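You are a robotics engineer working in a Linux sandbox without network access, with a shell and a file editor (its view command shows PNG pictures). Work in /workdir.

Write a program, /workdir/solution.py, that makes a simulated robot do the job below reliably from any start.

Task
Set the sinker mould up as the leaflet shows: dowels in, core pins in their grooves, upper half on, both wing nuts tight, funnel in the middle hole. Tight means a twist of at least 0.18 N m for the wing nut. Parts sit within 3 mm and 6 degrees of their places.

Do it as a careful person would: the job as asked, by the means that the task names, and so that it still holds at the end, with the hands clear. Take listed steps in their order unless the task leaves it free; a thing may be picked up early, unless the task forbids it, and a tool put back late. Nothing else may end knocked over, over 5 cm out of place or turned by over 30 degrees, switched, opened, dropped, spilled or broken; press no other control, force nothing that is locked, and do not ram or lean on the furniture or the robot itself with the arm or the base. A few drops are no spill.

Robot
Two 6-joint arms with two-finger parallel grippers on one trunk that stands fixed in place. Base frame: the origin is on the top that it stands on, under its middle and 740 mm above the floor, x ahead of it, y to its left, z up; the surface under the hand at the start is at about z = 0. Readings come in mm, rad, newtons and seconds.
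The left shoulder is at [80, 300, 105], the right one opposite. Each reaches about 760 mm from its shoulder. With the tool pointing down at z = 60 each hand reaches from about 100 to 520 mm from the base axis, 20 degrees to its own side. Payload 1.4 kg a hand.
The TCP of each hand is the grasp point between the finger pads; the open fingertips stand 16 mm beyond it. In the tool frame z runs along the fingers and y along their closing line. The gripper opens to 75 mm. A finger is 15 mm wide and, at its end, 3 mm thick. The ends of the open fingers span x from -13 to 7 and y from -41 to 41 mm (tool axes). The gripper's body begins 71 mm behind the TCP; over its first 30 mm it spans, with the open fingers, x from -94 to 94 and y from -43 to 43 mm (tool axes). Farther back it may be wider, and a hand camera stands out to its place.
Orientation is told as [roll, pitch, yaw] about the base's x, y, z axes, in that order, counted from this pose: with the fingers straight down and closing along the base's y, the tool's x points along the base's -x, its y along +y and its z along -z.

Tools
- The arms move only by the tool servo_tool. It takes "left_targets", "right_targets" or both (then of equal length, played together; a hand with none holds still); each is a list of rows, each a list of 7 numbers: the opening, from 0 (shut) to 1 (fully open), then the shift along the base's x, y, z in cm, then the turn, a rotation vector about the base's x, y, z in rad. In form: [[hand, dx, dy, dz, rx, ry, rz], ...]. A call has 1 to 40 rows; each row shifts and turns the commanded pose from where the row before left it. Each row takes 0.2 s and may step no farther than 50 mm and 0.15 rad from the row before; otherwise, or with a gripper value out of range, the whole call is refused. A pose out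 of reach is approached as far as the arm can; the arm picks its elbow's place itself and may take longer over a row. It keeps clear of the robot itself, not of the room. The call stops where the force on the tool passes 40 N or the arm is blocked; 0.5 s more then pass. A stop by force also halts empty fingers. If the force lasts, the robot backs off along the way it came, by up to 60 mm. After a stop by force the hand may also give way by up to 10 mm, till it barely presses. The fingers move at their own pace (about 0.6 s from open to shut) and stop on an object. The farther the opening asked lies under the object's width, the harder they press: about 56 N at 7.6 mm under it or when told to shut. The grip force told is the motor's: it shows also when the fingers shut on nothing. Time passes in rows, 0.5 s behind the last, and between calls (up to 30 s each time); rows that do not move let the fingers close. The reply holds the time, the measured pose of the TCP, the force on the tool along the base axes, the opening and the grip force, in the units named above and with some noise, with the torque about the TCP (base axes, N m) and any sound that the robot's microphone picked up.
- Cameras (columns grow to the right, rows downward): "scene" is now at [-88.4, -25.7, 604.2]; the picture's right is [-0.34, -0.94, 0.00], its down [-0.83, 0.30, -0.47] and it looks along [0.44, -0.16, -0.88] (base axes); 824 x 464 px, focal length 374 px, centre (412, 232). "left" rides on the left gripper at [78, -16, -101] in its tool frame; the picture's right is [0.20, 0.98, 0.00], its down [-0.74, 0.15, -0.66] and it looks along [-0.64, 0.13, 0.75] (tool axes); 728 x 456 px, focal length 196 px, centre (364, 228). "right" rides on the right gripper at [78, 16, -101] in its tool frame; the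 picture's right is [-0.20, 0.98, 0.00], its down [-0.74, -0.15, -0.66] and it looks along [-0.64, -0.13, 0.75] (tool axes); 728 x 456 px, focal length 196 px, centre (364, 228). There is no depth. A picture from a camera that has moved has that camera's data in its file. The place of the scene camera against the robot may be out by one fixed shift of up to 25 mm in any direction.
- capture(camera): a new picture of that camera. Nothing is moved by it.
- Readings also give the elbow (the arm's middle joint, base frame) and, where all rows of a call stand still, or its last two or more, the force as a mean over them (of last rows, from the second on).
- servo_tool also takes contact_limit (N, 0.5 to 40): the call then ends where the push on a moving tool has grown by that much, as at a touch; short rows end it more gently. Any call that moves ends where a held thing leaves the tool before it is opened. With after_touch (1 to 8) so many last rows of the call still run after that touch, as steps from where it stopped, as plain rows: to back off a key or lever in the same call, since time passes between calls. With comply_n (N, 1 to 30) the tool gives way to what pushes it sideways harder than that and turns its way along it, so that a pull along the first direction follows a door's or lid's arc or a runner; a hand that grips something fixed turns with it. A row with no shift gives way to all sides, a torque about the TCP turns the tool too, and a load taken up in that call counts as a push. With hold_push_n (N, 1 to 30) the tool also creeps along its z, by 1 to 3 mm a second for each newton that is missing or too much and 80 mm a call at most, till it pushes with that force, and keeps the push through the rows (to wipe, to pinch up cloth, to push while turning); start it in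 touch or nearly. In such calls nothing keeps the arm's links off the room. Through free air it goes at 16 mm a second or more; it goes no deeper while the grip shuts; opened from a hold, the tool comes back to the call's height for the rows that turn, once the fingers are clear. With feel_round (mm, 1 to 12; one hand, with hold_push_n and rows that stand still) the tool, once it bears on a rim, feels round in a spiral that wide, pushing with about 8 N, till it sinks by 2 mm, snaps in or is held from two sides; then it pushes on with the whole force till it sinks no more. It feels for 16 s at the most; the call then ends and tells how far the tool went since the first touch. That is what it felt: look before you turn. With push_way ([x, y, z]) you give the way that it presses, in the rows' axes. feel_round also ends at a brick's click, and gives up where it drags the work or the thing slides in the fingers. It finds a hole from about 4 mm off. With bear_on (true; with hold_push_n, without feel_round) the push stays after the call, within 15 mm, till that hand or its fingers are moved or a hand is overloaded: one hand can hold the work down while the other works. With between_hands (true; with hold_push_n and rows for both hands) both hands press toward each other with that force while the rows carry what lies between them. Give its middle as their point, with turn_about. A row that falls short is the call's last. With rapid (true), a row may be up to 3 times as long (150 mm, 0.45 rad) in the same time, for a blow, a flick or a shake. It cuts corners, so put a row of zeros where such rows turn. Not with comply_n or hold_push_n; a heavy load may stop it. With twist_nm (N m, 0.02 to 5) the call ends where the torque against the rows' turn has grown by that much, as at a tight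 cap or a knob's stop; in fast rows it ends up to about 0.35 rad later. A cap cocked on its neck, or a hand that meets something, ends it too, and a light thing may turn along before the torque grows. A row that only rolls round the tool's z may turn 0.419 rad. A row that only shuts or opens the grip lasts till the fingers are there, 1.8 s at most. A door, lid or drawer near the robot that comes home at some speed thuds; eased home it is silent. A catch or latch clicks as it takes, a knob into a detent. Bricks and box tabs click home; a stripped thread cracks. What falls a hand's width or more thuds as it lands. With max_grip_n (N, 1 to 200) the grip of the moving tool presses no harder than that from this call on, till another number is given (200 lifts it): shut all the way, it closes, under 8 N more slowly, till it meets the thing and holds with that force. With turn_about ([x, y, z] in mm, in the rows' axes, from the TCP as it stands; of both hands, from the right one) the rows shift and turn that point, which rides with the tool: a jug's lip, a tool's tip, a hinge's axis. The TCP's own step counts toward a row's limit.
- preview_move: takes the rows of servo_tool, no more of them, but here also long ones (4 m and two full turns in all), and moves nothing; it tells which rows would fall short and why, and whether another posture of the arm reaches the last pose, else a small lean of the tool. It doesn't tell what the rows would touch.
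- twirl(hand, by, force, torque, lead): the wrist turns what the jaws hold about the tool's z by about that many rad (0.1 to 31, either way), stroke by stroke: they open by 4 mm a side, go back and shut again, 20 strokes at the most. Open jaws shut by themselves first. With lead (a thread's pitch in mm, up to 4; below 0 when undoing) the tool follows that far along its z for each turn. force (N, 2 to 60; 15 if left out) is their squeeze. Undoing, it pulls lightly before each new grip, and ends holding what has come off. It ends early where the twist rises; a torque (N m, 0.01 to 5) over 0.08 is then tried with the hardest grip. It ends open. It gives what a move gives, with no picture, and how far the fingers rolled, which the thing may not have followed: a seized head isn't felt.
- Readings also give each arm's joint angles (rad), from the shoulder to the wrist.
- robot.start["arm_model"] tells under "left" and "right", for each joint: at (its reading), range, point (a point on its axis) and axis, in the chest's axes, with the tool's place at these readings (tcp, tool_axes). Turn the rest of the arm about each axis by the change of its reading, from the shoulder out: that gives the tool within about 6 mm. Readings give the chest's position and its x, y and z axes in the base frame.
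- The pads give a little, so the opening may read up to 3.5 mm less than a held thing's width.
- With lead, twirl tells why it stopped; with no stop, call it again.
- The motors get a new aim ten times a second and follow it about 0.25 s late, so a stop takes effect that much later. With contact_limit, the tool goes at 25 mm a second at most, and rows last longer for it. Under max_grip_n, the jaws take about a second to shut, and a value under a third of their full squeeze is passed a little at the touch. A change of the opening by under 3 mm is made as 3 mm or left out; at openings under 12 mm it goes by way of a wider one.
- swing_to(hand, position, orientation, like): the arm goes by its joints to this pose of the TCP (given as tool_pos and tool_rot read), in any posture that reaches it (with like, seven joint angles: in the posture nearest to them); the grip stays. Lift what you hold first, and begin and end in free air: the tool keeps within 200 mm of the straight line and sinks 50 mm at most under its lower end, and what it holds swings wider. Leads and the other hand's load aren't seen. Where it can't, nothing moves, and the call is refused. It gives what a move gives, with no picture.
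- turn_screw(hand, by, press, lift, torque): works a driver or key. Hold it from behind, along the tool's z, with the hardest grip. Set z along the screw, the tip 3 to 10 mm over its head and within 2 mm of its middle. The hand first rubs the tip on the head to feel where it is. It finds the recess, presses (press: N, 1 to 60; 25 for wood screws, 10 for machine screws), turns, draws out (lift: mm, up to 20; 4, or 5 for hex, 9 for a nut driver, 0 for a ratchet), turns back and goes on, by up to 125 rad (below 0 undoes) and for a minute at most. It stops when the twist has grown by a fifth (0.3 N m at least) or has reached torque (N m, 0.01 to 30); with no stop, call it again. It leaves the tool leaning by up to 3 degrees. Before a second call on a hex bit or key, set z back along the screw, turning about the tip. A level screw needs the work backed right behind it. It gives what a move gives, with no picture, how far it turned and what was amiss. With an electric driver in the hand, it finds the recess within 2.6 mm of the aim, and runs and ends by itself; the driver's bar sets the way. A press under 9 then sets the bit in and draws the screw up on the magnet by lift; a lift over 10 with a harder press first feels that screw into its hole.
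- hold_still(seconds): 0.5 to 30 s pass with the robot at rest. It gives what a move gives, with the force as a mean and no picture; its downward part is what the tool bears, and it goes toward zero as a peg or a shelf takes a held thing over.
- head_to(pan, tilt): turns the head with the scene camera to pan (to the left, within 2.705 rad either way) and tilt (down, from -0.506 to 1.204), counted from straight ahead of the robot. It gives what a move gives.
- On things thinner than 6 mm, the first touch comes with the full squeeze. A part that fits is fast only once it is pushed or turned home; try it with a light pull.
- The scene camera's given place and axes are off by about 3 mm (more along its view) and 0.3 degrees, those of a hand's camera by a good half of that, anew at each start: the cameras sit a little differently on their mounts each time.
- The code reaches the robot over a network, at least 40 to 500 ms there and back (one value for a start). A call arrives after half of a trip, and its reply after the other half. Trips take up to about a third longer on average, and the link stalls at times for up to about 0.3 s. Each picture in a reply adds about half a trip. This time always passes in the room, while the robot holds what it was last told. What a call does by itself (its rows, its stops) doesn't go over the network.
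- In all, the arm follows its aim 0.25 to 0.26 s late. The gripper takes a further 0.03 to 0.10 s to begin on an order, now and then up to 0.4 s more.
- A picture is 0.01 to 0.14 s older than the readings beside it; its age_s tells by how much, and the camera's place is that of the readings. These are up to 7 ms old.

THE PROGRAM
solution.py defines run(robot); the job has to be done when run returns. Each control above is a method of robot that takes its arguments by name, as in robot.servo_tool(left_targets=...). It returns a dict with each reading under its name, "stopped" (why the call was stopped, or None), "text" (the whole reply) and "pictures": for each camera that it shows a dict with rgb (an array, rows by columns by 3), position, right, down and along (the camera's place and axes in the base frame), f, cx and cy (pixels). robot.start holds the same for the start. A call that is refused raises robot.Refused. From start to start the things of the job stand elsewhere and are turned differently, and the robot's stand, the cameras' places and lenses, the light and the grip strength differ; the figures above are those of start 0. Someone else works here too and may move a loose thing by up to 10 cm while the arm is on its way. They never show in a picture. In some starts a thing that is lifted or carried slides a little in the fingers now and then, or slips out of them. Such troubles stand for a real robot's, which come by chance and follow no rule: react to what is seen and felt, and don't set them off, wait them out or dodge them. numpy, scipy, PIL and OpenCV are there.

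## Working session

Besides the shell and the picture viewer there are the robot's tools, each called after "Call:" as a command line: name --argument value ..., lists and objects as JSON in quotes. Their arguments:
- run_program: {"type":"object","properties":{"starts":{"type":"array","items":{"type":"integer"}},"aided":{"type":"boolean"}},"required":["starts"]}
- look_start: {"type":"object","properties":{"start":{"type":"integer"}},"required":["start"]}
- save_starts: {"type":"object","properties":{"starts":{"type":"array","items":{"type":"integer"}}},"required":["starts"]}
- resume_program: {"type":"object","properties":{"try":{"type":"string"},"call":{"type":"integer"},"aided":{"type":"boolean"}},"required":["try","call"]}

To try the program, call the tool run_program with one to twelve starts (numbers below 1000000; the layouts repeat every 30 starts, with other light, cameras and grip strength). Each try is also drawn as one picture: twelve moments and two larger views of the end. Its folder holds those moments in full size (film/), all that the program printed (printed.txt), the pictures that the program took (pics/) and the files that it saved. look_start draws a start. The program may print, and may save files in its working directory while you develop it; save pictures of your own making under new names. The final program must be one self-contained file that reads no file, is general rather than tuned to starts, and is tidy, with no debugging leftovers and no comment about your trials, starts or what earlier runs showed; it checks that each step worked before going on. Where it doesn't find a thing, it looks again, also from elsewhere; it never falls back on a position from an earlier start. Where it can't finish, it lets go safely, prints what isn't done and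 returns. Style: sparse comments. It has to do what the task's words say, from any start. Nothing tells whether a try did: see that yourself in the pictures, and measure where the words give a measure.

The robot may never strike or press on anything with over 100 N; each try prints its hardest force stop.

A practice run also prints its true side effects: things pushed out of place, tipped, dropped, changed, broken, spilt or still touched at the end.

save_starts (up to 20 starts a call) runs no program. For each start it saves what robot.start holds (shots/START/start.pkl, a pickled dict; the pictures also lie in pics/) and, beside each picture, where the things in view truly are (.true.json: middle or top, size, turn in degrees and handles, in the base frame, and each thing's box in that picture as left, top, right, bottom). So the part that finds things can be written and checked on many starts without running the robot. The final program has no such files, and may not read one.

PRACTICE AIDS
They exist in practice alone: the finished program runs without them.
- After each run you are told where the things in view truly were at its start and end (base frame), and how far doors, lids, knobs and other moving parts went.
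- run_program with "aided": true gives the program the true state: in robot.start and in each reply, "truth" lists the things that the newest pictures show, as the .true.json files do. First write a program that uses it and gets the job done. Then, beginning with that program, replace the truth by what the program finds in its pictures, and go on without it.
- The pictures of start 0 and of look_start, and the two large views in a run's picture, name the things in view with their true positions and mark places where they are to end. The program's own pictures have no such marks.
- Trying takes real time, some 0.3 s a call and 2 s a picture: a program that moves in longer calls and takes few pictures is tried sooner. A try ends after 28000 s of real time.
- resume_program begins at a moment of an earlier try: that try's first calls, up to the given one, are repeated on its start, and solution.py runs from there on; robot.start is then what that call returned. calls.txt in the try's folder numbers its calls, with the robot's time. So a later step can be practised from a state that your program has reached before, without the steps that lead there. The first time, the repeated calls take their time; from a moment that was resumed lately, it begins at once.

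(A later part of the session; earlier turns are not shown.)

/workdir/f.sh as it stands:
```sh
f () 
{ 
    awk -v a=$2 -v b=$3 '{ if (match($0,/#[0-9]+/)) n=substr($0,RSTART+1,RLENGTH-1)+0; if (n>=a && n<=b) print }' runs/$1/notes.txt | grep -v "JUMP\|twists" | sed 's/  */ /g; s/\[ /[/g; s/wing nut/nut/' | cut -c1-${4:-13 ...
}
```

```bash
cd /workdir && cat src/g_bench.py src/h_plan.py
```

```text
# ---------------------------------------------------------------- the bench: what stands where, and moving about it

CLEARANCE, BARE_COLUMN, RAISED = 14, 42, (-0.07, 1.73, 1.18, 1.57)


class Bench:
    def __init__(self, robot):
        self.robot, self.parts, self.leaflet = robot, [], None
        self.fixed_edges, self.fixed_boxes = board_edges(), [solid for solid, _ in fixtures()]
        self.gains, self.clearance = np.ones(3), CLEARANCE
        self.base = self.find_board()
        self.hands = [Hand(robot, side, self.base) for side in ('right', 'left')]

    # ---- the board and the leaflet, from the head

    def find_board(self):
        """The robot's base frame as seen from the board."""
        for aim in (None, (0, 1.0), (-0.4, 0.9), (0.4, 0.9)):
            if aim:
                self.robot.head_to(pan=aim[0], tilt=aim[1])
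            picture = self.robot.capture(camera='scene')['pictures']['scene']
            view = View(picture, camera_pose(picture))
            cells = grid(np.arange(-100, 800, 4), np.arange(-700, 700, 4), [BOARD_TOP])
            colour = sample(view.rgb, view.project(cells).reshape(225, -1, 2)) + 1
            r, g, b = np.moveaxis(colour, -1, 0)
            red = (r * b > 1.12 * g * g) & (r > 1.4 * g) & view.shows(cells).reshape(225, -1)
            _, labels, stats, _ = cv2.connectedComponentsWithStats(cv2.morphologyEx(
                red.astype(np.uint8), cv2.MORPH_OPEN, np.ones((3, 3), np.uint8)))
            if len(stats) < 2:
                continue
            patch = cells[labels.ravel() == 1 + stats[1:, cv2.CC_STAT_AREA].argmax(), :2]
            centre, _, angle = cv2.minAreaRect(patch.astype(np.float32))
            guess = inv(pose(about(Z, wrap(np.radians(angle), np.pi / 2)), (*centre, 0)))
            view.T = guess @ view.T
            good, seen, _ = search(view, self.fixed_edges + mould_edges(), self.fixed_boxes, 15, 0.015, 0.96)
            if good > max(300, 0.6 * seen):
                found = view.T @ inv(camera_pose(picture))
                yaw = np.arctan2(found[1, 0], found[0, 0])
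                middle = apply(inv(found), (0, 0, 0))
                self.head_fix = found
                return inv(pose(about(Z, -yaw), (middle[0], middle[1], 0)))
        raise Trouble('the casting board is not in sight')

    def find_feet(self):
        """Place the robot anew by its hands, whose readings are truer than the head's."""
        offsets = [np.array([(T - self.base @ hand.chain.fk(q))[:3, 3] for q, T, _ in hand.sightings])
                   for hand in self.hands if len(hand.sightings) > 2]
        if offsets:
            shift = np.average([d.mean(0) for d in offsets], 0, [1 / (d.var(0).sum() + 2) for d in offsets]) * (1, 1, 0)
            self.base = shifted(self.base, shift)
            for hand in self.hands:
                hand.base, hand.errors[:3] = self.base, hand.errors[:3] - shift

    def overview(self):
        picture = self.robot.capture(camera='scene')['pictures']['scene']
        view = View(picture, self.head_fix @ camera_pose(picture))
        for hand in self.hands:
            for piece in hand.outline():
                view.fill(view.hidden, piece)
        edges, boxes, mat = self.marks()
        register(view, edges, boxes, (3, 0.005), (3, 2, 1.5))
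        self.gains = view.balance(mat[~blocked(view.T[:3, 3], mat, boxes)], self.gains)
        return view

    def find_leaflet(self, view):
        """Fit the sheet's lower edge and corners: pale inside, table outside."""
        r, g, b = np.moveaxis(view.rgb, -1, 0)
        pale = ((b > 0.72 * r) & (g > 110)).astype(np.float32)
        across = np.linspace(-200, 200, 15)
        inside = [(3, y, 5) for y in across] + [(0.72 * z, s * 205, z) for s in (1, -1) for z in (8, 20, 32, 44)]
        outside = [(-6, y, 0) for y in across] + [(0.72 * z, s * 217, z) for s in (1, -1) for z in (8, 20, 32, 44)]
        tries = grid(np.arange(150, 330, 3), np.arange(-250, 251, 5), degrees(-10, 10, 1))
        T, score = pose(about(Z, tries[:, 2]), tries * (1, 1, 0)), 0
        for points, sign in ((inside, 1), (outside, -1)):
            for point in points:
                u, v = np.clip(view.project(apply(T, point)), 0, view.size - 1).astype(int).T
                score = score + sign * pale[v, u] / len(points)
        best = tries[score > score.max() - 0.02].mean(0)
        self.leaflet = pose(about(Z, best[2]), best * (1, 1, 0)) if score.max() > 0.4 else None

    # ---- the model of the bench

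    def every(self, kind):
        return [part for part in self.parts if part.kind is kind and part.refusals < 3]

    def boxes(self, without=()):
        boxes = list(self.fixed_boxes)
        for part in self.parts:
            if part not in without and part.T is not None:
                low, high = part.kind.points.min(0), part.kind.points.max(0)
                boxes.append(box(*np.c_[low, high].ravel(), part.T))
        return boxes

    def marks(self):
        """The edges that place a picture, the boxes that may hide them, and spots of bare mat."""
        edges, boxes = self.fixed_edges + mould_edges(), self.boxes()
        for part in self.every(UPPER):
            if part.done or not part.handled:
                edges += upper_edges().moved(part.T if part.done else UPPER_REST)
        return edges, boxes, grid(np.arange(-135, 136, 10), np.arange(-250, 251, 10), [BOARD_TOP])

    def solids(self, without=(), column=70):
        """Everything known as convex pieces: its points, its colour and, if it can hide a part, its box."""
        solids = [(corners(solid), *(('grey', None) if sort == 'stud' else (sort, solid)))
                  for solid, sort in fixtures()]
        solids += [(lathe((2.5, STUD_TOP - 1), (2.5, STUD_TOP)) + (x, y, 0), 'brass', None) for x, y in STUDS]
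        for part in self.parts:
            if part not in without and part.T is not None:
                for k, piece in enumerate(part.kind.pieces):
                    colour = ('blue', 'brass', 'grey')[k] if part.kind is PIN else part.kind.colour
                    bounds = box(*np.c_[piece.min(0), piece.max(0)].ravel(), part.T)
                    solids.append((apply(part.T, piece), colour, bounds))
        for hand in self.hands:
            foot = hand.foot() * (1, 1, 0)
            solids += [(foot + lathe((column, 0), (column, 178)), 'dark', None),
                       (foot + grid((-41, 41), (-109, 109), (0, 2)), 'dark', None)]
        return solids + [(apply(self.base, lathe((r, 0), (r, z))), 'dark', None) for r, z in ((65, 60), (45, 400))]

    def relief(self, without=(), column=70):
        return Relief([points for points, _, _ in self.solids(without, column)], self.leaflet)

    def backdrop(self, without=()):
        sheet = [(0.73 * z + x, y, z) for x in (-3, 60) for y in (-215, 215) for z in (0, 255)]
        faces = [(apply(part.T, grid((-26, 26), (-70, 70), [9])), 'bright', None)
                 for part in self.every(UPPER) if part.done]
        behind = [] if self.leaflet is None else [(apply(self.leaflet, sheet), 'grey', None)]
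        return behind + self.solids(without) + faces

    # ---- free moves

    def route(self, hand, goal, relief, cloud, clearance):
        """Joint readings that lead to the goal with room to spare, or None."""
        start = hand.q
        ends = hand.rough_pose(np.array([start, goal]))
        radii = (2, 7, 16)
        end_room = relief.headroom(ends, cloud, radii)[:, None] - 1.5

        def free(path):
            q = np.vstack([np.linspace(a, b, int(np.abs(b - a).max() / 0.02) + 2)
                           for a, b in zip([start] + path, path)])
            T = hand.rough_pose(q)
            away = norm(T[:, None, :3, 3] - ends[:, :3, 3]) + 100 * norm(T[:, None, :3, 0] - ends[:, :3, 0])
            need = np.where(away < 4 * vec(*radii)[:, None, None], end_room + 0.1 * away,
                            np.maximum(end_room + 0.3 * away, 3))
            return np.all(relief.headroom(T, cloud, radii) > np.minimum(need.min(-1), clearance))

        def raised(q, T, height):
            for lean in (0, 0.15, 0.3, 0.5, 0.8):
                inward = unit((hand.foot() - T[:3, 3]) * (1, 1, 0))
                over = hand.rough(nudged(T, np.r_[height * Z, lean * np.cross(Z, inward)]))
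                if hand.chain.margin(over) > 0.03 and np.abs(over - q).max() < 1.3:
                    return over
            return q - (0, height / 350, 0, 0, 0, 0)

        def paths():
            yield [goal]
            for top in (60, 90, 115, 140, 170, 210):
                yield [raised(q, T, top - T[2, 3]) for q, T in zip((start, goal), ends) if T[2, 3] < top] + [goal]
            chance = np.random.default_rng(0)
            for k in range(400):
                top, aside = chance.uniform(40, 200), chance.normal(0, 25 * (k % 2), (2, 3)) * (1, 1, 0)
                beside = shifted(backed(ends, 50 * (k % 3 == 0)), aside)
                a, b = (raised(q, T, max(top - T[2, 3], 0)) for q, T in zip((start, goal), beside))
                between = a + (b - a) * chance.uniform(0, 1, 6) + chance.normal((0, -0.3, 0, 0, 0, 0), 0.25)
                if hand.chain.margin(between) > 0.05:
                    yield [a, between, b, goal]

        found = filter(free, paths())
        first = next(found, None)
        if first and any(cramped(self.hands, T) for T in ends):
            tries = itertools.chain([first], itertools.islice(found, 15))
            return next((path for path in tries if hand.clears(path, hand.opening)), first)
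        return first

    def travel(self, hand, T, without=(), load=()):
        """Take the hand to T through free air, after putting the other one out of the way."""
        other = self.hands[hand is self.hands[0]]
        if not other.parked:
            self.park(other)
        self.move(hand, hand.solve(T), without, load)
        hand.parked = False

    def move(self, hand, goal, without=(), load=()):
        cloud, relief = np.vstack([hand_cloud(max(hand.gap, 75 * hand.opening)), *load]), self.relief(without)

        def go(q, clearance):
            path = self.route(hand, q, relief, cloud, clearance)
            if path and not hand.follow([hand.q] + path):
                raise Trouble('the %s hand was stopped: %s' % (hand.side, hand.reply['stopped']))
            return path

        for clearance in (self.clearance, 8, 8, 8):
            if go(goal, clearance):
                if np.abs(hand.q - goal).max() < 0.1:
                    return
                say('#%d' % SPY.n, 'SHORT', hand.side, (hand.q - goal).round(2))
                # The arm halts short of the robot's own body, so it starts anew from a raised posture.
                if not go(np.r_[hand.q[0], RAISED, hand.q[5]], 8):
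                    self.edge_away(hand, relief, cloud)
            elif clearance == 8 and not self.edge_away(hand, relief, cloud):
                break
        raise NoWay('no free way for the %s hand' % hand.side)

    def edge_away(self, hand, relief, cloud):
        """Take a short step out of a tight spot. False if no step gains room."""
        steps = 25 * unit(grid((0, -1, 1), (0, -1, 1), (0, 1)))
        P = apply(hand.T, cloud) + np.multiply.outer((0.3, 0.6, 1), steps)[:, :, None]
        near, touching = ((relief.height(P, r) + r / 2 - P[..., 2]).clip(0, 10).sum(-1) for r in (16, 2))
        possible = (touching.max(0) <= touching[0, 0]) & (hand.margin(shifted(hand.T, steps)) > 0)
        k = np.where(possible, near.sum(0) + 5 * touching.sum(0), np.inf).argmin()
        return k > 0 and hand.straight(shifted(hand.T, steps[k]))

    def park(self, hand):
        foot = hand.chain.point[0]
        side = np.sign(foot[1])
        spot = foot * (1, 1, 0) + about(Z, side * 1.0) @ (280, 0, 160)
        self.move(hand, hand.chain.ik(hand_pose(spot, side * 1.0, -0.3)))
        hand.parked = True

    def viewpoint(self, hand, point, distance, heading=None, earlier=()):
        """A free tool pose with the point in plain view, or None. Without a heading: aslant, unlike earlier views."""
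        tries = grid(circle(24), degrees(-45, 15, 15), (-15, 15, 50), (distance, distance + 20, distance + 45))
        T = hand_pose(point, tries[:, 0], tries[:, 1]) @ pose(p=-np.c_[tries[:, 2], 0 * tries[:, 0], tries[:, 3]])
        q, eye = hand.rough(T), apply(T, hand.mount[:3, 3])
        cost = abs(tries[:, 1]) + (tries[:, 3] - distance) / 60
        if heading is None:
            way = unit(eye - point)
            cost += 0.2 * np.abs(q - hand.q).max(1) + 3 * abs(np.arcsin(way[:, 2]) - 1.03)
            for view in earlier:
                cost += 3 * ramp(np.arccos(np.minimum(way @ unit(view.T[:3, 3] - point), 1)), 0.95, 0)
        else:
            cost += abs(tries[:, 1]) + abs(wrap(tries[:, 0] - heading)) - tries[:, 2] / 100
        others = [solid for solid in self.boxes() if np.any(abs(apply(inv(solid[0]), point)) > solid[1])]
        cost += 3 * blocked(point + 3 * Z, eye, others)
        ok = (hand.chain.margin(q) > 0.08) & (self.relief().headroom(T, hand_cloud(75), [16])[0] > self.clearance - 2)
        return T[np.where(ok, cost, np.inf).argmin()] if ok.any() else None

    def look(self, hand, cover=(), loaded=False):
        return hand.look(self.marks(), cover, loaded)


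# ---------------------------------------------------------------- choosing hands, grips and places to regrip

BACK_OFF, PLAY, FARE = 34.0, 3.0, 4.0
MOULD_SPOTS = [vec(MOULD_X, y, UPPER_TOP) for y in (-32, 32)]
SLANTS = {(DOWEL, True): [0, -6, 6, -12, 12], (NUT, True): [0, -10, 10, -20, 20], (NUT, False): [0, 30],
          (FUNNEL, False): [0, 25, 45]}
PINCH_LEANS = [(degrees(-30, 30, 30), [0]), (degrees(-45, 45, 15), degrees(-12, 12, 12))]


def backed(T, distance=BACK_OFF):
    return T @ pose(p=(0, 0, -distance))


class Station:
    """Where a part is taken or put: its possible poses there, a cost for each, and how far it rises clear."""

    def __init__(self, kind, poses, lift, costs=0.0, rest=None, grips=None, hands=None, alike=None):
        poses, alike = np.reshape(poses, (-1, 4, 4)), kind.alike if alike is None else alike
        self.poses = (poses[:, None] @ alike).reshape(-1, 4, 4)
        self.costs = np.repeat(np.broadcast_to(costs, len(poses)), len(alike))
        self.kind, self.lift, self.rest = kind, lift, poses[0] if rest is None else rest
        self.grips, self.hands = np.ones(len(kind.grips), bool) if grips is None else grips, hands
        self.final, self.upright = False, 0


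def stance_costs(hand, T, width, lift, relief):
    """How awkward it is for the hand to stand at each of these poses with the part; inf where it can't."""
    cost = np.full(len(T), np.inf)
    extremes = grid((7, -7), (-width / 2, width / 2), [14]), grid((-94, 97), (-29, 29), (-62, -97))[[0, 2, 5, 7]]
    k = np.flatnonzero(T[:, 2, 2] < -0.4)
    k = k[relief.headroom(T[k], np.vstack(extremes), [0])[0] > 0.8]
    if not len(k):
        return cost
    margin = np.min([hand.margin(T[k]), hand.margin(shifted(T[k], lift * Z)) + 0.02,
                     hand.margin(backed(T[k])) + 0.04], 0)
    k, margin = k[margin > 0.06], margin[margin > 0.06]
    cloud = hand_cloud(width + 2 * PLAY)
    room = relief.headroom(T[k], cloud, (2, 4, 7, 11, 16))
    keep = room[0] > 0.8
    k, margin, room = k[keep], margin[keep], room[:, keep]
    T, outward = T[k], (T[k, :3, 3] - hand.foot()) * (1, 1, 0)
    on_way = np.minimum(*(relief.headroom(S, cloud[::2], [4])[0] for S in (backed(T), backed(T, BACK_OFF / 2))))
    shoulder = hand.foot() * (1, 1, 0) + 20 * unit(outward) + 90 * Z
    to_shoulder = norm((apply(T, cloud[cloud[:, 2] < -60][::3]) - shoulder[:, None]) * (1, 1, 0.5)).min(-1)
    reach = 3 * ramp(margin, 0.3, 0.06) ** 2 + ramp(norm(outward), 380, 560) + 5 * ramp(to_shoulder, 88, 68)
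    tight = 0.5 * ramp(room[0], 3.5, 0.8) + vec(1.5, 0.6, 0.3) @ (room[1:4] < 0.8)
    tight += 3 * (on_way < 2) + 5 * (room[4] < -60)
    facing_away = ramp(np.sum(unit(T[:, :2, 3]) * -T[:, :2, 0], 1), -0.3, 1)
    cost[k] = reach + tight + 1.5 * np.arccos(np.minimum(-T[:, 2, 2], 1)) ** 2 + 0.25 * facing_away
    return cost


def station_costs(hand, station, relief, wanted=True):
    """For each grip, its least cost at the station and the pose of the part that goes with it."""
    kind = station.kind
    costs, poses = np.full(len(kind.grips), np.inf), np.zeros((len(kind.grips), 4, 4))
    wanted = wanted & (station.hands is None or hand in station.hands)
    for width in np.unique(kind.widths[station.grips & wanted]):
        g = np.flatnonzero(station.grips & wanted & (kind.widths == width))
        T = (station.poses[None] @ kind.grips[g, None]).reshape(-1, 4, 4)
        lean = station.upright * (1 + T[:, 2, 2])
        table = stance_costs(hand, T, width, station.lift, relief) + np.where(lean < 3.5, lean, np.inf)
        if kind is NUT and abs(station.rest[2, 2]) < 0.3:
            # Leaning toward the camera, the pads cover too little of the low wing tips.
            table += 10 * ramp(-T[:, 2, 0], 0.2, 0.7) ** 2
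        table = table.reshape(len(g), -1) + station.costs
        costs[g], poses[g] = table.min(1), station.poses[table.argmin(1)]
    return costs, poses


def free_spots(hands, relief, kind, count=7):
    """Level places with room round them, well within reach and spread out; those for both arms come first."""
    P = grid(np.arange(-210, 131, 10), np.arange(-340, 341, 10), [0])
    P[:, 2] = relief.height(P)
    ring = P[:, None] + lathe((kind.radius - 2, 0), (0, 0), n=10)
    level = np.all([abs(relief.height(ring, radius) - P[:, 2:]) < 0.5 for radius in (0, 11)], (0, 2))
    P = P[level & (P[:, 2] < BOARD_TOP + 1) & (norm(P - hands[0].base[:3, 3]) > 190)]
    reach = np.array([norm((P - hand.foot())[:, :2]) for hand in hands])
    around = P[:, None] + lathe((50, 0), (80, 0), (110, 0), n=12)
    merit = np.sum(ramp(reach, 450, 380) * ramp(reach, 190, 260), 0) + 0.3 * (P[:, 2] > 1)
    merit -= np.mean(np.minimum(relief.height(around, 16) - P[:, 2:], 70).clip(0), 1) / 25 + norm(P[:, :2]) / 1000
    spots = []
    while len(spots) < count and len(P):
        spots.append(P[merit.argmax()])
        merit = merit - 1.2 * ramp(norm(P - spots[-1]), 170, 30)
    return spots


def stopovers(hands, relief, kind):
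    """Stations where the part may be set down and taken anew. Let go a little aslant, some parts settle."""
    out, spots = [], free_spots(hands, relief, kind, 6 if kind is NUT else 4)
    if kind is NUT:
        spots += [spot for spot in MOULD_SPOTS if abs(relief.height(spot, 16) - spot[2]) < 2]
    alike = kind.alike[abs(kind.alike[:, 1, 1]) > 0.999]
    for rest in kind.rests[:2]:
        upright = abs(rest[2, 2]) > 0.99
        slants = np.radians(SLANTS.get((kind, upright), [0]))
        axis = unit(np.cross(rest[2, :3], Z)) if not upright else Y if kind.round else X
        spins = circle(24) if kind.round and upright else [0]
        turns = [pose(about(Z, spin) @ about(axis, slant)) for spin in spins for slant in slants]
        costs = np.tile((6 if kind is DOWEL else 2.5) * abs(slants), len(spins)) + (kind is FUNNEL) * upright
        for spot in spots:
            for yaw in circle(12)[:1 if kind.round and upright else 6 if upright else 12]:
                T = shifted(pose(about(Z, yaw)) @ rest, spot)
                poses = [grounded(kind, T @ turn, relief) for turn in turns]
                out.append((Station(kind, poses, 20, costs, T, alike=alike),
                            Station(kind, T, 20, alike=None if upright else alike)))
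    return out


class Move:
    """One hand takes a part from one pose with one grip and puts it in another at a station."""

    def __init__(self, cost, hand, g, start, end, station, lift):
        self.cost, self.hand, self.start, self.end, self.station, self.lift = cost, hand, start, end, station, lift
        self.grip, self.width = station.kind.grips[g], station.kind.widths[g]


def prospects(hands, relief, goal):
    """The stopovers, each with the cost of going on from there to the goal."""
    kind, nodes = goal.kind, stopovers(hands, relief, goal.kind)
    ahead = np.array([station_costs(hand, goal, relief)[0] for hand in hands])
    for depth in range(3):
        onward = np.array([np.min([station_costs(hand, regrip, relief, np.isfinite(a))[0] + a + kind.costs + FARE
                                   for hand, a in zip(hands, ahead)]) for _, regrip in nodes])
        for k in np.argsort(onward)[:30 * (depth < 2)]:
            ahead = np.minimum(ahead, [station_costs(hand, nodes[k][0], relief)[0] + onward[k] for hand in hands])
    return [(put, cost) for (put, _), cost in zip(nodes, onward) if np.isfinite(cost)]


def allowed(hands, move, T):
    """Whether the robot lets the hand come to a pose next to a column, and a little nearer."""
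    hand, nearer = move.hand, shifted(T, 3 * unit(to_column(hands, T)))
    path = [hand.solve(S) for S in (backed(T), T, nearer, shifted(T, move.lift * Z))]
    return hand.clears([np.r_[path[0][0], RAISED, path[0][5]]] + path, min((move.width + 10) / 75, 1))


def cheapest(hands, relief, start, ends, shunned):
    """The cheapest move to one of the (station, further cost) pairs, or None. shunned lists tool poses that failed."""
    kind, moves, barred = start.kind, [], []
    for hand in hands:
        taking, starts = station_costs(hand, start, relief)
        for T in shunned:
            taking += 2.5 * (norm((starts @ kind.grips - T)[:, :3, :3].reshape(-1, 9)) < 0.4)
        least, best = np.full(len(taking), np.inf), {}
        for station, further in ends if np.isfinite(taking).any() else ():
            putting, poses = station_costs(hand, station, relief, np.isfinite(taking))
            costs = taking + putting + kind.costs + FARE + further + norm((poses - starts)[:, :3, 3]) / 300
            best.update({g: (poses[g], station) for g in np.flatnonzero(costs < least)})
            least = np.minimum(least, costs)
        moves += [Move(least[g], hand, g, starts[g], *end, start.lift) for g, end in best.items()]
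    for move in sorted(moves, key=lambda move: move.cost):
        T = move.start @ move.grip
        if not any(hand is move.hand and norm((S - T)[:3, :3].ravel()) < 0.1 for hand, S in barred):
            if not cramped(hands, move.start) or allowed(hands, move, T):
                return move
            barred.append((move.hand, T))
    return None


def plan(hands, relief, T, goal, shunned):
    """The first move on the cheapest way from pose T to the goal station, or None."""
    start = Station(goal.kind, levelled(goal.kind, T, relief), 40 if goal.kind is UPPER else 20)
    move = cheapest(hands, relief, start, [(goal, 0)], shunned)
    if move and move.cost < 2 * FARE + 1.5:
        return move
    stops = prospects(hands, relief, goal)
    move = cheapest(hands, relief, start, [(goal, 0)] + stops, shunned)
    failures = sum(norm((S - T)[:3, 3]) < 35 for S in shunned)
    if goal.kind is not UPPER and stops and (move is None or failures > 1):
        return fetch(hands, relief, goal.kind, T, stops, shunned) or move
    return move


def pinched(kind, T, leans):
    """A stand-in for the kind whose grips are all the ways to pinch it as it lies at T, at these pitches and rolls."""
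    P, holds = np.vstack([skin(piece, 1.3) for piece in kind.pieces]) @ T[:3, :3].T, []
    xs, zs = np.arange(-20, 21, 2.0), np.arange(-20, 5, 2.0)
    places = grid(xs, [0], zs)
    for yaw, pitch, roll in grid(circle(24), *leans):
        R = hand_pose((0, 0, 0), yaw, pitch)[:3, :3] @ about(X, roll)
        Q = np.float32(P @ R)
        x, z = Q[:, 0] - np.float32(xs[:, None, None]), Q[:, 2] - np.float32(zs[:, None])
        between = (z < 15) & (x < FINGER_FRONT) & (x > np.interp(-z, -FINGER[:, 0], FINGER[:, 2]))
        reach = np.array([np.where(between, s * Q[:, 1], -50).max(-1) for s in (1, -1)])
        touch = [between & (s * Q[:, 1] > side[..., None] - 0.5) for s, side in zip((1, -1), reach)]
        a, b = (np.float32(t) @ Q / np.maximum(t.sum(-1), 1)[..., None] for t in touch)
        skew = norm((a - b)[..., ::2]) / np.maximum(reach.sum(0), 1)
        near = np.ones((3, 3), np.uint8)
        most, least = (np.array([f(side, near) for side in reach]) for f in (cv2.dilate, cv2.erode))
        cost = 25 * cv2.dilate(skew, near) ** 2 + (reach - least).max(0) ** 2 / 2 + norm((a + b)[..., ::2]) / 20
        for k in np.flatnonzero((cost < 6) & (least.sum(0) > 2.5) & (most.sum(0) < 60)):
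            high, low = most.reshape(2, -1)[:, k]
            grip = pose(T[:3, :3].T @ R) @ pose(p=places[k] + (high - low) / 2 * Y)
            holds.append((grip, 2 * np.ceil((high + low) / 2), cost.flat[k]))
    if not holds:
        return None
    other = copy.copy(kind)
    other.grips, other.widths, other.costs = (np.array(column) for column in zip(*holds))
    other.alike = np.eye(4)[None]
    return other


def fetch(hands, relief, kind, T, stops, shunned):
    """A move that only brings the part out to a stopover, as it lies."""
    poses, costs = [], []
    for station, onward in stops:
        M = (station.rest @ kind.alike @ inv(T))[:, :3, :3]
        turns = about(Z, np.arctan2(M[:, 1, 0] - M[:, 0, 1], M[:, 0, 0] + M[:, 1, 1]))
        unlike = norm((M - turns).reshape(-1, 9))
        if station.rest[2, 3] < MOULD_TOP:
            S = pose(turns[unlike.argmin()] @ T[:3, :3], station.rest[:3, 3])
            poses.append(shifted(grounded(kind, S, relief), 1.2 * Z))
            costs.append(onward + 5 * unlike.min())
    best, moves = np.argsort(costs)[:16], []
    for leans in PINCH_LEANS:
        other = pinched(kind, T, leans)
        if other and poses:
            end = Station(other, np.array(poses)[best], 20, np.array(costs)[best])
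            moves.append(cheapest(hands, relief, Station(other, T, 20), [(end, 0)], shunned))
            if moves[-1] and moves[-1].cost < 22:
                break
    return min(filter(None, moves), key=lambda move: move.cost, default=None)


def levelled(kind, T, relief):
    """A lying wing nut is gripped as if its wings were level, though it may have rolled a little."""
    if kind is NUT and abs(T[2, 2]) < 0.25 and abs(T[2, 0]) < 0.5:
        axis = unit(T[:3, 2] * (1, 1, 0))
        flat = pose(np.c_[np.cross(Z, axis), Z, axis], T[:3, 3] * (1, 1, 0) + (relief.height(T[:3, 3]) + 7.8) * Z)
        if abs(flat[2, 3] - T[2, 3]) < 2.5:
            return flat
    if kind.round and abs(T[2, 2]) < 0.95:
        return T @ pose(about(Z, np.arctan2(T[2, 1], T[2, 0])))
    return T


def free_yaws(hand, stud):
    """The headings that the hand can take above a stud."""
    yaws = np.arctan2(*(stud - hand.foot())[1::-1]) + degrees(-180, 180, 5)
    return yaws[hand.margin(hand_pose((*stud[:2], STUD_TOP + 30), yaws)) > 0.05]


def turners(hands, stud):
    """The hands that can give a wing nut half a turn on this stud."""
    counts = [len(free_yaws(hand, stud)) for hand in hands]
    return [hand for hand, count in zip(hands, counts) if count >= min(42, max(counts))]


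def goal_station(hands, kind, T):
    """The station at which a part that belongs at T is let go."""
    if kind is DOWEL:
        station = Station(kind, shifted(T, 3 * Z), 20, rest=T)
    elif kind is NUT:
        square = (kind.grips[:, 2, 2] < -0.999) & (kind.costs == 0)
        station = Station(kind, pose(about(Z, circle(24)[:12]), (*T[:2, 3], STUD_TOP + 10.5)), 12, rest=T, grips=square,
                          hands=turners(hands, T[:3, 3]))
    else:
        station = Station(kind, shifted(T, -2 * X if kind is PIN else -Z), 40 if kind is UPPER else 20, rest=T)
    station.final, station.upright = True, 5 if kind is PIN else 35
    return station
```

```bash
cd /workdir && . ./f.sh; f 050_start348 100 260 | grep -v PREVIEW | head -90; echo; grep PREVIEW runs/050_start348/notes.txt | awk '{print $1}' | tr '\n' ' '
```

```text
PLAN dowel 35.8 right 12.0 -167,-179,39 y0 p-30 r0 -> 122,-92,54 y132 p-30 r0 False
#156 refresh dowel 0.78 [-163.1 -179.3 14.1] t0 | err [-0.1 -0.3 0.1] t0
#162 at grip 8.3 miss [-0.4 -0.1 0.3] shift [0. 0. -0.1] roll 0
#163 shut 12 r [0.3 0. -0.1 0.1 0. 0.1] F [0.4 0. 0.9] M [-0.04 0.03 -0.03] gap 10.1
 #165 REACH right hand e arm can: row 1 (row 1: the arm would meet the robot's body; short by 5.0 mm and 0.0 rad)
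#166 lifted dowel 0.00 [-164.2 -179.5 15.8] t0 | err [-0.2 -0.5 -0.2] t0 [-15.31 0. 19.74]
 #167 REACH right hand e arm can: row 1 (row 1: the arm would meet the robot's body; short by 9.0 mm and 0.0 rad)
 #168 REACH right hand e arm can: row 1 (row 1: the arm would meet the robot's body; short by 9.0 mm and 0.0 rad)
 #169 REACH right hand e arm can: row 1 (row 1: the arm would meet the robot's body; short by 9.0 mm and 0.0 rad)
Setback: no free way for the right hand.
 #170 REACH right hand e arm can: row 6 (row 6: the arm would meet the robot's body; short by 3.0 mm and 0.0 rad)
 #171 REACH right hand e arm can: row 1 (row 1: the arm would meet the robot's body; short by 9.0 mm and 0.0 rad)
 #172 REACH right hand e arm can: row 1 (row 1: the arm would meet the robot's body; short by 9.0 mm and 0.0 rad)
 #173 REACH right hand e arm can: row 1 (row 1: the arm would meet the robot's body; short by 8.0 mm and 0.0 rad)
 #174 REACH right hand e arm can: row 1 (row 1: the arm would meet the robot's body; short by 8.0 mm and 0.0 rad)
 #175 REACH right hand e arm can: row 1 (row 1: the arm would meet the robot's body; short by 9.0 mm and 0.0 rad)
 #176 REACH right hand e arm can: row 1 (row 1: the arm would meet the robot's body; short by 8.0 mm and 0.0 rad)
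 #177 REACH right hand e arm can: row 1 (row 1: the arm would meet the robot's body; short by 9.0 mm and 0.0 rad)
 #178 REACH right hand e arm can: row 1 (row 1: the arm would meet the robot's body; short by 9.0 mm and 0.0 rad)
 #179 REACH right hand e arm can: row 1 (row 1: the arm would meet the robot's body; short by 9.0 mm and 0.0 rad)
 #180 REACH right hand e arm can: row 1 (row 1: the arm would meet the robot's body; short by 8.0 mm and 0.0 rad)
 #181 REACH right hand e arm can: row 1 (row 1: the arm would meet the robot's body; short by 8.0 mm and 0.0 rad)
 #182 REACH right hand e arm can: row 1 (row 1: the arm would meet the robot's body; short by 9.0 mm and 0.0 rad)
 #183 REACH right hand e arm can: row 1 (row 1: the arm would meet the robot's body; short by 8.0 mm and 0.0 rad)
 #184 REACH right hand e arm can: row 1 (row 1: the arm would meet the robot's body; short by 9.0 mm and 0.0 rad)
 #185 REACH right hand e arm can: row 1 (row 1: the arm would meet the robot's body; short by 8.0 mm and 0.0 rad)
#191 examine dowel none
#194 examine dowel 0.82 [-163.6 -178.6 14. ] t0 | err [-0.6 -0.6 0. ] t0
PLAN dowel 19.1 right 12 -156,-179,31 y-6 p-29 r0 -> 68,-242,45 y105 p-29 r0 False
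#218 refresh dowel 0.82 [-163.6 -178.7 14.1] t0 | err [-0.6 -0.7 0.1] t0
#224 at grip 4.1 miss [-0.1 0.7 -0.3] shift [0. -0. -0.] roll -0
#225 shut 12 r [-0.8 0.7 0.2 -0.1 0.1 0.2] F [1.3 -0.7 0.6] M [-0.03 0. 0.02] gap 10.3
#228 lifted dowel 0.00 [-162.8 -177.4 30.4] t0 | err [0.2 -0.4 0.4] t0 [-3.25 0. 19.35]
#232 brought dowel 0.00 [67.4 -250.5 46.3] t0 | err [0.4 0.5 0.3] t0
#241 laid r [0.2 -0. 0.3 0.2 -0.3 -0.1] F [-0.4 -0. 2.4] M [0.07 0.07 0.01] gap 10.3
#242 laid dowel 0.00 [70.8 -249.3 28.4] t0 | err [-0.2 -0.3 0.4] t0
#246 examine dowel 0.76 [70.4 -249.7 28. ] t0 | err [-0.6 -0.7 -0. ] t0
#248 examine dowel 0.76 [70.8 -249.3 28. ] t0 | err [-0.2 -0.3 -0. ] t0
PLAN dowel 5.0 right 12 70,-249,41 y37 p0 r0 -> -44,-68,70 y45 p0 r0 True
#250 refresh dowel 0.54 [71. -249.5 27.6] t0 | err [-0. -0.5 -0.4] t0
#256 at grip 14.3 miss [0.3 0.1 -1.7] shift [-0.1 0. -0. ] roll 0
#257 shut 12 r [0. 0.1 0.1 -0.1 -0. 0.1] F [1.2 0. 1.2] M [0.05 0.04 0. ] gap 10.3
#260 lifted dowel 0.00 [71.1 -249.9 40.9] t1 | err [0.1 0.1 -1.1] t1 [-0.28 0. 15.29]

#92 #93 #94 #95 #96 #97 #98 #99 #100 #101 #102 #103 #104 #105 #106 #107 #108 #109 #110 #111 #112 #113 #114 #115 #117 #118 #119 #120 #121 #122 #123 #124 #125 #126 #127 #128 #129 #130 #131 #132 #133 #134 #135 #136 #137 #138 #139 #140 #141 #142 #143 #144 #145 #146 #147 #148 #149 #150 #151 #152 #197 #198 #199 #200 #201 #202 #203 #205 #206 #207 #208 #209 #210 #211 #212 #213 #214 #526 #527 #528 #529 #530 #531 #532 #533 #534 #535 #536 #537 #538 #539 #540 #541 #543 #544 #545 #546 #547 #548 #550 #551 #552 #553 #554 #555 #556 #557 #558 #559 #560 #561 #562 #563 #564 #565 #566 #819 #820 #821 #822 #823 #824 #825 #826 #827 #828 #829 #830 #831 #832 #857 #858 #859 #860 
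```

```bash
cd /workdir && cat src/j_skill.py src/k_job.py
```

```text
# ---------------------------------------------------------------- handling one part

ENTRY = {DOWEL: 9, UPPER: 33, FUNNEL: 12}
HOPS = np.vstack([0 * Z, 0 * Z, lathe((2.4, 0), n=6)[[0, 3, 1, 4, 2, 5]], 0 * Z, lathe((4.4, 0), n=10)])
TWIST, PITCH, NUT_OPENING = 0.27, 1.25, 62


def squared(kind, held, width):
    """The pose in the hand that a part takes once the flat pads have closed on it."""
    grips = inv(kind.grips[kind.widths == width][:, None]) @ inv(kind.alike)
    lines = np.unique(grips[..., 1, :].reshape(-1, 4).round(3), axis=0)
    line = lines[(lines[:, :3] @ held[1, :3]).argmax()]
    if kind.round and abs(line[2]) < 0.5:
        line = np.r_[unit(held[1, :3] * (1, 1, 0)), 0]
    turn = swing(held[:3, :3] @ line[:3], Y)
    return pose(turn @ held[:3, :3], vec(held[0, 3], line[3], held[2, 3]))


def yaw_of(T, near):
    return near + wrap(np.arctan2(-T[0, 1], T[1, 1]) - near)


class Carry:
    """A part on its way in a hand."""

    def __init__(self, eyes, part, move):
        self.eyes, self.bench, self.part, self.move = eyes, eyes.bench, part, move
        self.hand, self.kind, self.held = move.hand, move.station.kind, None

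    @property
    def T(self):
        return self.hand.T @ self.held

    def holding(self):
        return self.held is not None and self.hand.gap > max(self.gap - 4, 0.4 * self.gap)

    def look(self):
        if not self.holding():
            raise Lost('the %s slipped out of the fingers' % self.kind.name)
        view = self.bench.look(self.hand, [apply(self.held, piece) for piece in self.kind.pieces], True)
        mark(self)
        return view

    def play(self, T, most=9):
        """The widest opening of the fingers that has room at this pose."""
        relief = self.bench.relief([self.part], BARE_COLUMN)
        for play in range(most, 3, -1):
            gap = min(self.move.width + 2 * play, 75)
            if relief.headroom(np.array([T, backed(T, 15)]), hand_cloud(gap), [4]).min() > 0.8:
                return gap
        return self.move.width + 2 * PLAY

    def close_in(self):
        """Bring the open fingers round the part and check by eye that it lies between them. Gives its pose."""
        bench, hand, part, move = self.bench, self.hand, self.part, self.move
        relief = bench.relief([part], BARE_COLUMN)
        grip = inv(levelled(self.kind, part.T, relief)) @ move.start @ move.grip
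        low = self.kind in (NUT, DOWEL) and abs(part.T[2, 2]) < 0.7
        hand.opening = self.play(move.start @ move.grip, 5 if low else 9) / 75
        bench.travel(hand, backed(move.start @ move.grip))
        view = bench.look(hand)
        self.eyes.refresh(part, view)
        flat = levelled(self.kind, part.T, relief)
        target = flat @ grip
        if low and self.kind is NUT:
            roll = 0.6 * gap_to(flat, part.T)[3:]
            target = nudged(flat, np.r_[20 * norm(roll) * Z - 1.7 * flat[:3, 2], roll]) @ grip
        shift = self.eyes.apparent(part, view)
        hand.straight(backed(shifted(target, shift), 22))
        for _ in range(3):
            hand.glide(shifted(target, shift), target[:3, 2], 15, 1.5, 1)
            room = relief.headroom(shifted(hand.T, -shift)[None], hand_cloud(hand.gap), [0])[0, 0]
            lower = np.clip(room, 0, 4.5) * low
            if lower:
                hand.sink(lower + (4 if self.kind is NUT else 1.5))
            shift = self.eyes.apparent(part, bench.look(hand))
            miss = apply(inv(shifted(target, shift - lower / 2 * Z)), hand.T[:3, 3])
            say('#%d' % SPY.n, 'at grip %.1f' % room, 'miss', miss.round(1), 'shift', shift.round(1), 'roll %.0f' % np.degrees(np.arcsin(part.T[2, 0])))
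            if abs(miss[1]) < (1.1 if low else 2) and norm(miss) < 3.5 or norm(miss) > 12:
                break
        if norm(miss) > 6 or low and abs(miss[1]) > 2.8:
            raise Missed('the hand does not get to the %s' % self.kind.name)
        return shifted(flat, shift)

    def take(self):
        hand, part, move = self.hand, self.part, self.move
        T = self.close_in()
        before = hand.T
        hand.grip(0, self.kind.force)
        state('shut %d' % move.width, hand, before)
        if abs(hand.gap + 1.5 - move.width) > 3 if self.kind is part.kind else hand.gap < 0.8:
            raise Missed('the fingers closed to %.0f mm on the %s' % (hand.gap, self.kind.name))
        self.held, self.gap = squared(self.kind, inv(hand.T) @ T, move.width), hand.gap
        self.origin = self.T
        self.look()
        part.T = None
        hand.straight(shifted(hand.T, move.lift * Z))
        self.look()
        note('lifted', part, 0, self.T, self.held[:3, 3])

    def bring(self, T):
        self.bench.travel(self.hand, T @ inv(self.held), load=[apply(self.held, self.kind.cloud)])
        self.look()
        note('brought', self.part, 0, self.T)

    def aligned(self, end):
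        """Of the poses that look the same as this one, the one that keeps the hand nearest to the planned pose."""
        options = end @ self.kind.alike
        return options[norm((options @ inv(self.held) - end @ self.move.grip)[:, :3, :3].reshape(-1, 9)).argmin()]

    def aim(self, T):
        """Come down to T, look, and come down again if that shows the part to be off."""
        for _ in range(2):
            self.hand.glide(T @ inv(self.held), -Z)
            self.look()
            note('hover', self.part, 0, self.T, (self.T - T)[:3, 3].round(1))
            if norm((self.T - T)[:2, 3]) < 0.95:
                return
        self.hand.glide(T @ inv(self.held), -Z)

    def insert(self, end, entry, least=4.5):
        """Lower the part to its end pose; entry is how far above that it meets the rim. If it does, try beside."""
        hand = self.hand
        for k, offset in enumerate(HOPS):
            hover = shifted(end, offset + (entry + 3) * Z)
            self.aim(hover) if k < 2 else hand.glide(hover @ inv(self.held), -Z)
            hand.sink(self.T[2, 3] - end[2, 3] - max(entry - 9, 0))
            state('sunk' + ' AGAIN' * bool(k), hand, end @ inv(self.held))
            if not self.holding():
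                raise Lost('the %s slipped out of the fingers' % self.kind.name)
            left = self.T[2, 3] - end[2, 3]
            if self.kind is DOWEL and entry + 4 < left < entry + 12:
                # Meeting the rim this early, it has slid down in the fingers.
                self.held = inv(hand.T) @ shifted(self.T, (entry + 1 - left) * Z)
            if left < entry - least:
                if entry > 9:
                    hand.sink(entry - 9)
                self.look()
                note('in', self.part, 0, self.T)
                return
            hand.sink(-14)
        raise Trouble('the %s does not go in' % self.kind.name)

    def lay(self, end):
        self.hand.glide(shifted(end, 5 * Z) @ inv(self.held), -Z)
        self.hand.sink(self.T[2, 3] - end[2, 3] + 1)
        state('laid', self.hand, end @ inv(self.held))
        self.look()
        note('laid', self.part, 0, self.T)

    def slide_home(self, x):
        """Push a pin along its groove till the ferrule nears the mould."""
        for _ in range(4):
            left = x - self.T[0, 3]
            if left > 0:
                self.hand.straight(shifted(self.hand.T, max(min(left + 1.2, 3), left - 1) * X), 1.5)
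                note('pushed', self.part, 0, self.T, self.hand.force)

    def start_thread(self, point):
        """Set the nut on its stud and give it the first half turn."""
        middle = free_yaws(self.hand, point).mean()

        def nut(yaw, z):
            R = hand_pose((0, 0, 0), yaw)[:3, :3] @ self.held[:3, :3]
            return pose(swing(R[:, 2], Z) @ R, (*point[:2], z))

        self.bring(nut(middle + np.pi / 2, point[2] + 16))
        self.insert(nut(middle + np.pi / 2, point[2] - 9), 9, 3.5)
        z = self.T[2, 3]
        self.hand.through([nut(yaw, z) @ inv(self.held) for yaw in middle + degrees(83, -90, -7.5)], twist_nm=0.2)
        state('turned', self.hand)

    def put(self):
        kind, final, end = self.kind, self.move.station.final, self.aligned(self.move.end)
        if final and kind is NUT:
            self.start_thread(end[:3, 3])
        elif final and kind in ENTRY:
            self.bring(shifted(end, (ENTRY[kind] + 16) * Z))
            self.insert(end, ENTRY[kind])
        else:
            if self.move.lift:
                self.bring(shifted(end, 16 * Z))
                self.lay(end)
            if final:
                self.slide_home(self.move.station.rest[0, 3] + 1.4)
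        self.release()

    def release(self):
        hand = self.hand
        self.part.T, self.held = self.T, None
        hand.grip(max(self.play(hand.T), hand.gap + 4))
        hand.withdraw(BACK_OFF)

    def put_back(self):
        """Set the part down where it came from or on a free spot, or else right here."""
        hand, relief = self.hand, self.bench.relief()
        hand.sink(-25)
        ends = np.array([self.origin] + [grounded(self.kind, pose(R, spot), relief)
                                         for R in about(Z, circle(12)) @ self.origin[:3, :3]
                                         for spot in free_spots([hand], relief, self.kind, 4)])
        costs = stance_costs(hand, ends @ inv(self.held), self.move.width, 20, relief) + np.sign(np.arange(len(ends)))
        for k in np.argsort(costs)[:min(np.isfinite(costs).sum(), 5)]:
            try:
                self.bring(shifted(ends[k], 16 * Z))
            except NoWay:
                continue
            return self.lay(ends[k])
        room = relief.headroom(hand.T[None], np.vstack([hand_cloud(hand.gap), apply(self.held, self.kind.cloud)]), [2])
        return hand.sink(max(room[0, 0], 0))

    def give_up(self):
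        """Put down what is still held, let go and draw the hand back."""
        if self.holding() and self.move.lift:
            self.part.T = None
            try:
                self.put_back()
            except Trouble as trouble:
                print('Setback: %s.' % trouble)
        if self.held is not None:
            self.release()
        else:
            self.hand.grip(max(self.play(self.hand.T), self.hand.gap + 4))
            self.hand.withdraw(25)


class Tightening:
    """Runs a wing nut down its stud by half turns, holding it at the wing tips."""

    def __init__(self, eyes, part, seat):
        self.eyes, self.bench, self.part, self.seat = eyes, eyes.bench, part, seat[:3, 3]
        self.hand = min(turners(self.bench.hands, self.seat), key=lambda hand: norm(hand.foot() - self.seat))
        self.middle, self.drag = free_yaws(self.hand, self.seat).mean(), None

    def over(self, yaw, rise=0.0):
        return hand_pose((*self.seat[:2], self.part.place[2] + 11 + rise), yaw)

    def wings(self):
        """The yaw at which the pads meet the wing tips, with a long stroke ahead and the wings leading a little."""
        yaw = np.arctan2(self.part.T[1, 0], self.part.T[0, 0]) + np.pi / 2 + 0.07
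        return self.middle + 0.4 + wrap(yaw - self.middle - 0.4, np.pi)

    def yaw(self):
        return yaw_of(self.hand.T, self.middle)

    def arc(self, yaw, rise=0.0):
        return [self.over(a, rise) for a in np.linspace(self.yaw(), yaw, int(abs(yaw - self.yaw()) / 0.125) + 2)]

    def turn_to(self, yaw, **options):
        """Turn with the nut. The stud holds the hand in place, so correcting its place would only strain the arm."""
        start, *poses = self.arc(yaw)
        self.hand.through(poses, start, **options)

    def take_hold(self):
        hand, part = self.hand, self.part
        hand.through(self.arc(self.wings(), 9))
        views = self.eyes.clear_views(part, [self.bench.look(hand)])
        T = fit(views, NUT, part.T, THREADED)
        if agreement(views, NUT, T) < 0.65:
            T = max((fit(views, NUT, part.T @ pose(about(Z, yaw)), THREADED) for yaw in degrees(0, 165, 15)),
                    key=lambda T: agreement(views, NUT, T))
        note('stroke', part, agreement(views, NUT, T), T, np.degrees(gap_to(part.T, T)[5]).round(1))
        if agreement(views, NUT, T) < 0.45:
            raise Lost('the wing nut is not as expected on its stud')
        part.T = pose(swing(T[:3, 2], Z) @ T[:3, :3], (*self.seat[:2], max(T[2, 3], self.seat[2])))
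        for _ in range(3):
            hand.through(self.arc(self.wings(), 9)[1:-1] + [self.over(self.wings())])
            miss = (hand.T - self.over(0))[:3, 3]
            say('hold', miss.round(1))
            if norm(miss[:2]) < 3 and abs(miss[2]) < 3:
                break
        hand.grip(0, 200)
        if abs(hand.gap - 37.7) > 2.5:
            raise Missed('the fingers closed to %.0f mm on the wing nut' % hand.gap)

    def stroke(self):
        """Turn as far as the wrist goes. True once the nut is tight. The arm's drag is measured while it runs free."""
        hand, end, start = self.hand, self.middle - np.pi / 2, self.yaw()
        height, readings, twists = self.part.place[2] - self.seat[2], [], [0.0, 0.0]
        measuring = self.drag is None and height > 3
        if height > 1.5 and not measuring:
            self.turn_to(end, twist_nm=0.15)
        while len(readings) < 40 and self.yaw() > end + 0.12 and hand.gap > 33:
            self.turn_to(max(self.yaw() - (0.2 if twists[-1] < 0.08 else 0.08), end), rest=2)
            readings.append((self.yaw(), hand.torque[2]))
            twists.append(hand.torque[2] - (0.08 if self.drag is None else np.polyval(self.drag, self.yaw())))
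            if min(twists[-1], twists[-2] + 0.05) > TWIST:
                break
        if readings: say('twists', np.array([t for _, t in readings]), hand.gap, hand.force)
        tight = max(min(b, a + 0.05) for a, b in zip(twists, twists[1:])) > TWIST - 0.05 * (hand.gap <= 33)
        if measuring and len(readings) > 8 and not tight:
            self.drag = np.polyfit(*zip(*readings), 2)
        turned = start - self.yaw()
        state('stroke end', hand, self.over(self.yaw()))
        self.part.T = nudged(self.part.T, np.r_[-PITCH * turned / (2 * np.pi) * Z, -turned * Z])
        hand.grip(NUT_OPENING)
        state('opened', hand, self.over(self.yaw()))
        return tight

    def run(self):
        hand = self.hand
        hand.opening = NUT_OPENING / 75
        self.bench.travel(hand, backed(self.over(self.wings())))
        self.eyes.refresh(self.part, self.bench.look(hand))
        try:
            for _ in range(24):
                self.take_hold()
                if self.stroke():
                    return
            raise Trouble('the wing nut does not get tight')
        finally:
            if hand.gap < 50:
                hand.grip(NUT_OPENING)
            hand.withdraw(BACK_OFF)


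# ---------------------------------------------------------------- the job

STEPS = [(kind, seat) for kind in (DOWEL, PIN, UPPER, NUT, FUNNEL) for seat in SEATS[kind]]
CLOSING = len(SEATS[DOWEL] + SEATS[PIN])
FAULTS = (Trouble, ArithmeticError, LookupError, ValueError, cv2.error)


def seated(part, seat):
    """Whether a part sits at this seat; a wing nut may still be high on its stud."""
    kind, off = part.kind, part.place - seat[:3, 3]
    options = seat @ kind.alike
    if kind is UPPER:
        turn = norm(rotvec(options @ inv(part.T))).min()
    else:
        turn = np.arccos(np.minimum(options[:, :3, 2] @ part.T[:3, 2], 1)).min()
    if seat is UPPER_REST:
        return norm(off) < 10 and turn < 0.1
    if kind is NUT:
        return norm(off[:2]) < 2.5 and off[2] < 12 and turn < 0.2
    return norm(off * (1, 1, 0.7)) < 2.2 and turn < (0.03 if kind is UPPER else 0.085)


def grooved(part, seat):
    """Whether a pin lies in this seat's groove, though not far enough in."""
    off = part.place - seat[:3, 3]
    return part.kind is PIN and -25 < off[0] < 0 and norm(off[1:] * (1, 0.6)) < 2.2 and part.T[0, 2] > 0.99


class Job:
    def __init__(self, robot):
        self.bench = Bench(robot)
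        self.eyes = Eyes(self.bench)
        self.filled = [None] * len(STEPS)

    def first_move(self, part, seat, shunned):
        hands, relief = self.bench.hands, self.bench.relief([part])
        goal = goal_station(hands, part.kind, seat)
        if grooved(part, seat):
            return cheapest(hands, relief, Station(PIN, levelled(PIN, part.T, relief), 0), [(goal, 0)], shunned)
        if part.kind is PIN and self.filled[CLOSING]:
            raise Trouble('a core pin has left its groove in the closed mould')
        if not cramped(hands, part.T):
            return plan(hands, relief, part.T, goal, shunned)
        for hand in hands:
            if not hand.parked:
                self.bench.park(hand)
        move = plan(hands, relief, part.T, goal, shunned)
        if move and move.cost < 20:
            return move
        closer = plan(hands, self.bench.relief([part], BARE_COLUMN), part.T, goal, shunned)
        return closer if closer and (move is None or closer.cost + 2 < move.cost) else move

    def next_part(self, kind, seat, shunned):
        """A loose part of the kind, freshly looked at, and the first move for it; no move if it is at the seat."""
        bench = self.bench
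        if all(part.done for part in bench.every(kind)) and not self.eyes.search(kind):
            raise Gone('the %s cannot be found' % kind.name)
        loose = [part for part in bench.every(kind) if not part.done]
        for part in sorted(loose, key=lambda part: (not part.handled, norm(part.place - seat[:3, 3]))):
            unsure = part.handled or kind is NUT or not part.views
            if unsure and not (self.eyes.examine(part) or part.handled and self.eyes.examine(part)):
                self.eyes.find_again(part)
                raise Lost('the %s was not where it had been' % kind.name)
            if seated(part, seat):
                return part, None
            move = self.first_move(part, seat, shunned)
            if move:
                return part, move
            part.views, part.refusals = [], part.refusals + 1
        raise NoWay('no grip reaches the %s' % kind.name)

    def fill(self, kind, seat):
        """Bring a part of this kind to the seat, by as many moves as it takes.

        If the upper half does not get on at the first go, it is cleared away and None is given: what lies under it
        has to be checked first.
        """
        shunned, setbacks, moves = [], 0, 0
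        while moves < (3 if kind is UPPER else 20):
            carry = None
            try:
                part, move = self.next_part(kind, seat, shunned)
                part.handled = True
                if move and moves and seat is UPPER_SEAT:
                    if abs(part.place[0] - MOULD_X) < 90:
                        self.fill(UPPER, UPPER_REST).done = False
                    return None
                if move:
                    say('PLAN', kind.name, '%.1f' % move.cost, move.hand.side, move.width, show(move.start @ move.grip), '->', show(move.end @ move.grip), move.station.final)
                    carry = Carry(self.eyes, part, move)
                    carry.take()
                    moves += 1
                    carry.put()
                    shunned = []
                    continue
                if kind is NUT and not part.tight:
                    Tightening(self.eyes, part, seat).run()
                    part.tight = True
                    continue
                if kind is NUT and part.place[2] > seat[2, 3] + 2.5:
                    part.tight = False
                    raise Trouble('the wing nut is stuck above its seat')
                part.done, part.views = True, []
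                return part
            except FAULTS as trouble:
                print('Setback: %s.' % trouble)
                setbacks += 1
                if carry:
                    shunned.append(move.start @ move.grip)
                    carry.give_up()
                if setbacks > 10 or isinstance(trouble, Gone):
                    raise
        raise Trouble('the %s does not stay in its place' % kind.name)

    def review(self):
        """Look over what is in place and could still move; what has shifted counts as not done. True if nothing has."""
        views, count, closed = [], self.filled.count(None), self.filled[CLOSING]
        for _ in range(2):
            views += [view for view in [self.eyes.glance(vec(MOULD_X - 15, 0, MOULD_TOP), 90, None, views)] if view]
        for k, (part, (kind, seat)) in enumerate(zip(self.filled, STEPS)):
            if part and not (closed and kind in (DOWEL, UPPER)):
                part.groove = seat if closed and kind is PIN else None
                part.done = self.eyes.confirm(part, views) or (self.eyes.examine(part) and seated(part, seat))
                if not part.done:
                    self.filled[k], part.tight = None, False
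        return self.filled.count(None) == count

    def run(self):
        self.eyes.survey()
        tries = [0] * len(STEPS)
        while not (all(self.filled) and self.review()):
            k = self.filled.index(None)
            if k != CLOSING or self.review():
                tries[k] += 1
                if tries[k] > 4:
                    raise Trouble('the %s does not stay in its place' % STEPS[k][0].name)
                self.filled[k] = self.fill(*STEPS[k])

    def finish(self):
        for hand in self.bench.hands:
            try:
                hand.grip(75)
                self.bench.park(hand)
            except Trouble as trouble:
                print('The %s hand is not parked: %s.' % (hand.side, trouble))


def run(robot):
    job = None
    try:
        job = Job(robot)
        job.run()
    except FAULTS as trouble:
        print('Cannot go on: %s.' % trouble)
    if job:
        job.finish()
    left = [kind.name for k, (kind, _) in enumerate(STEPS) if not (job and job.filled[k])]
    print('Not done: %s.' % ', '.join(left) if left else 'The mould is set up.')
```

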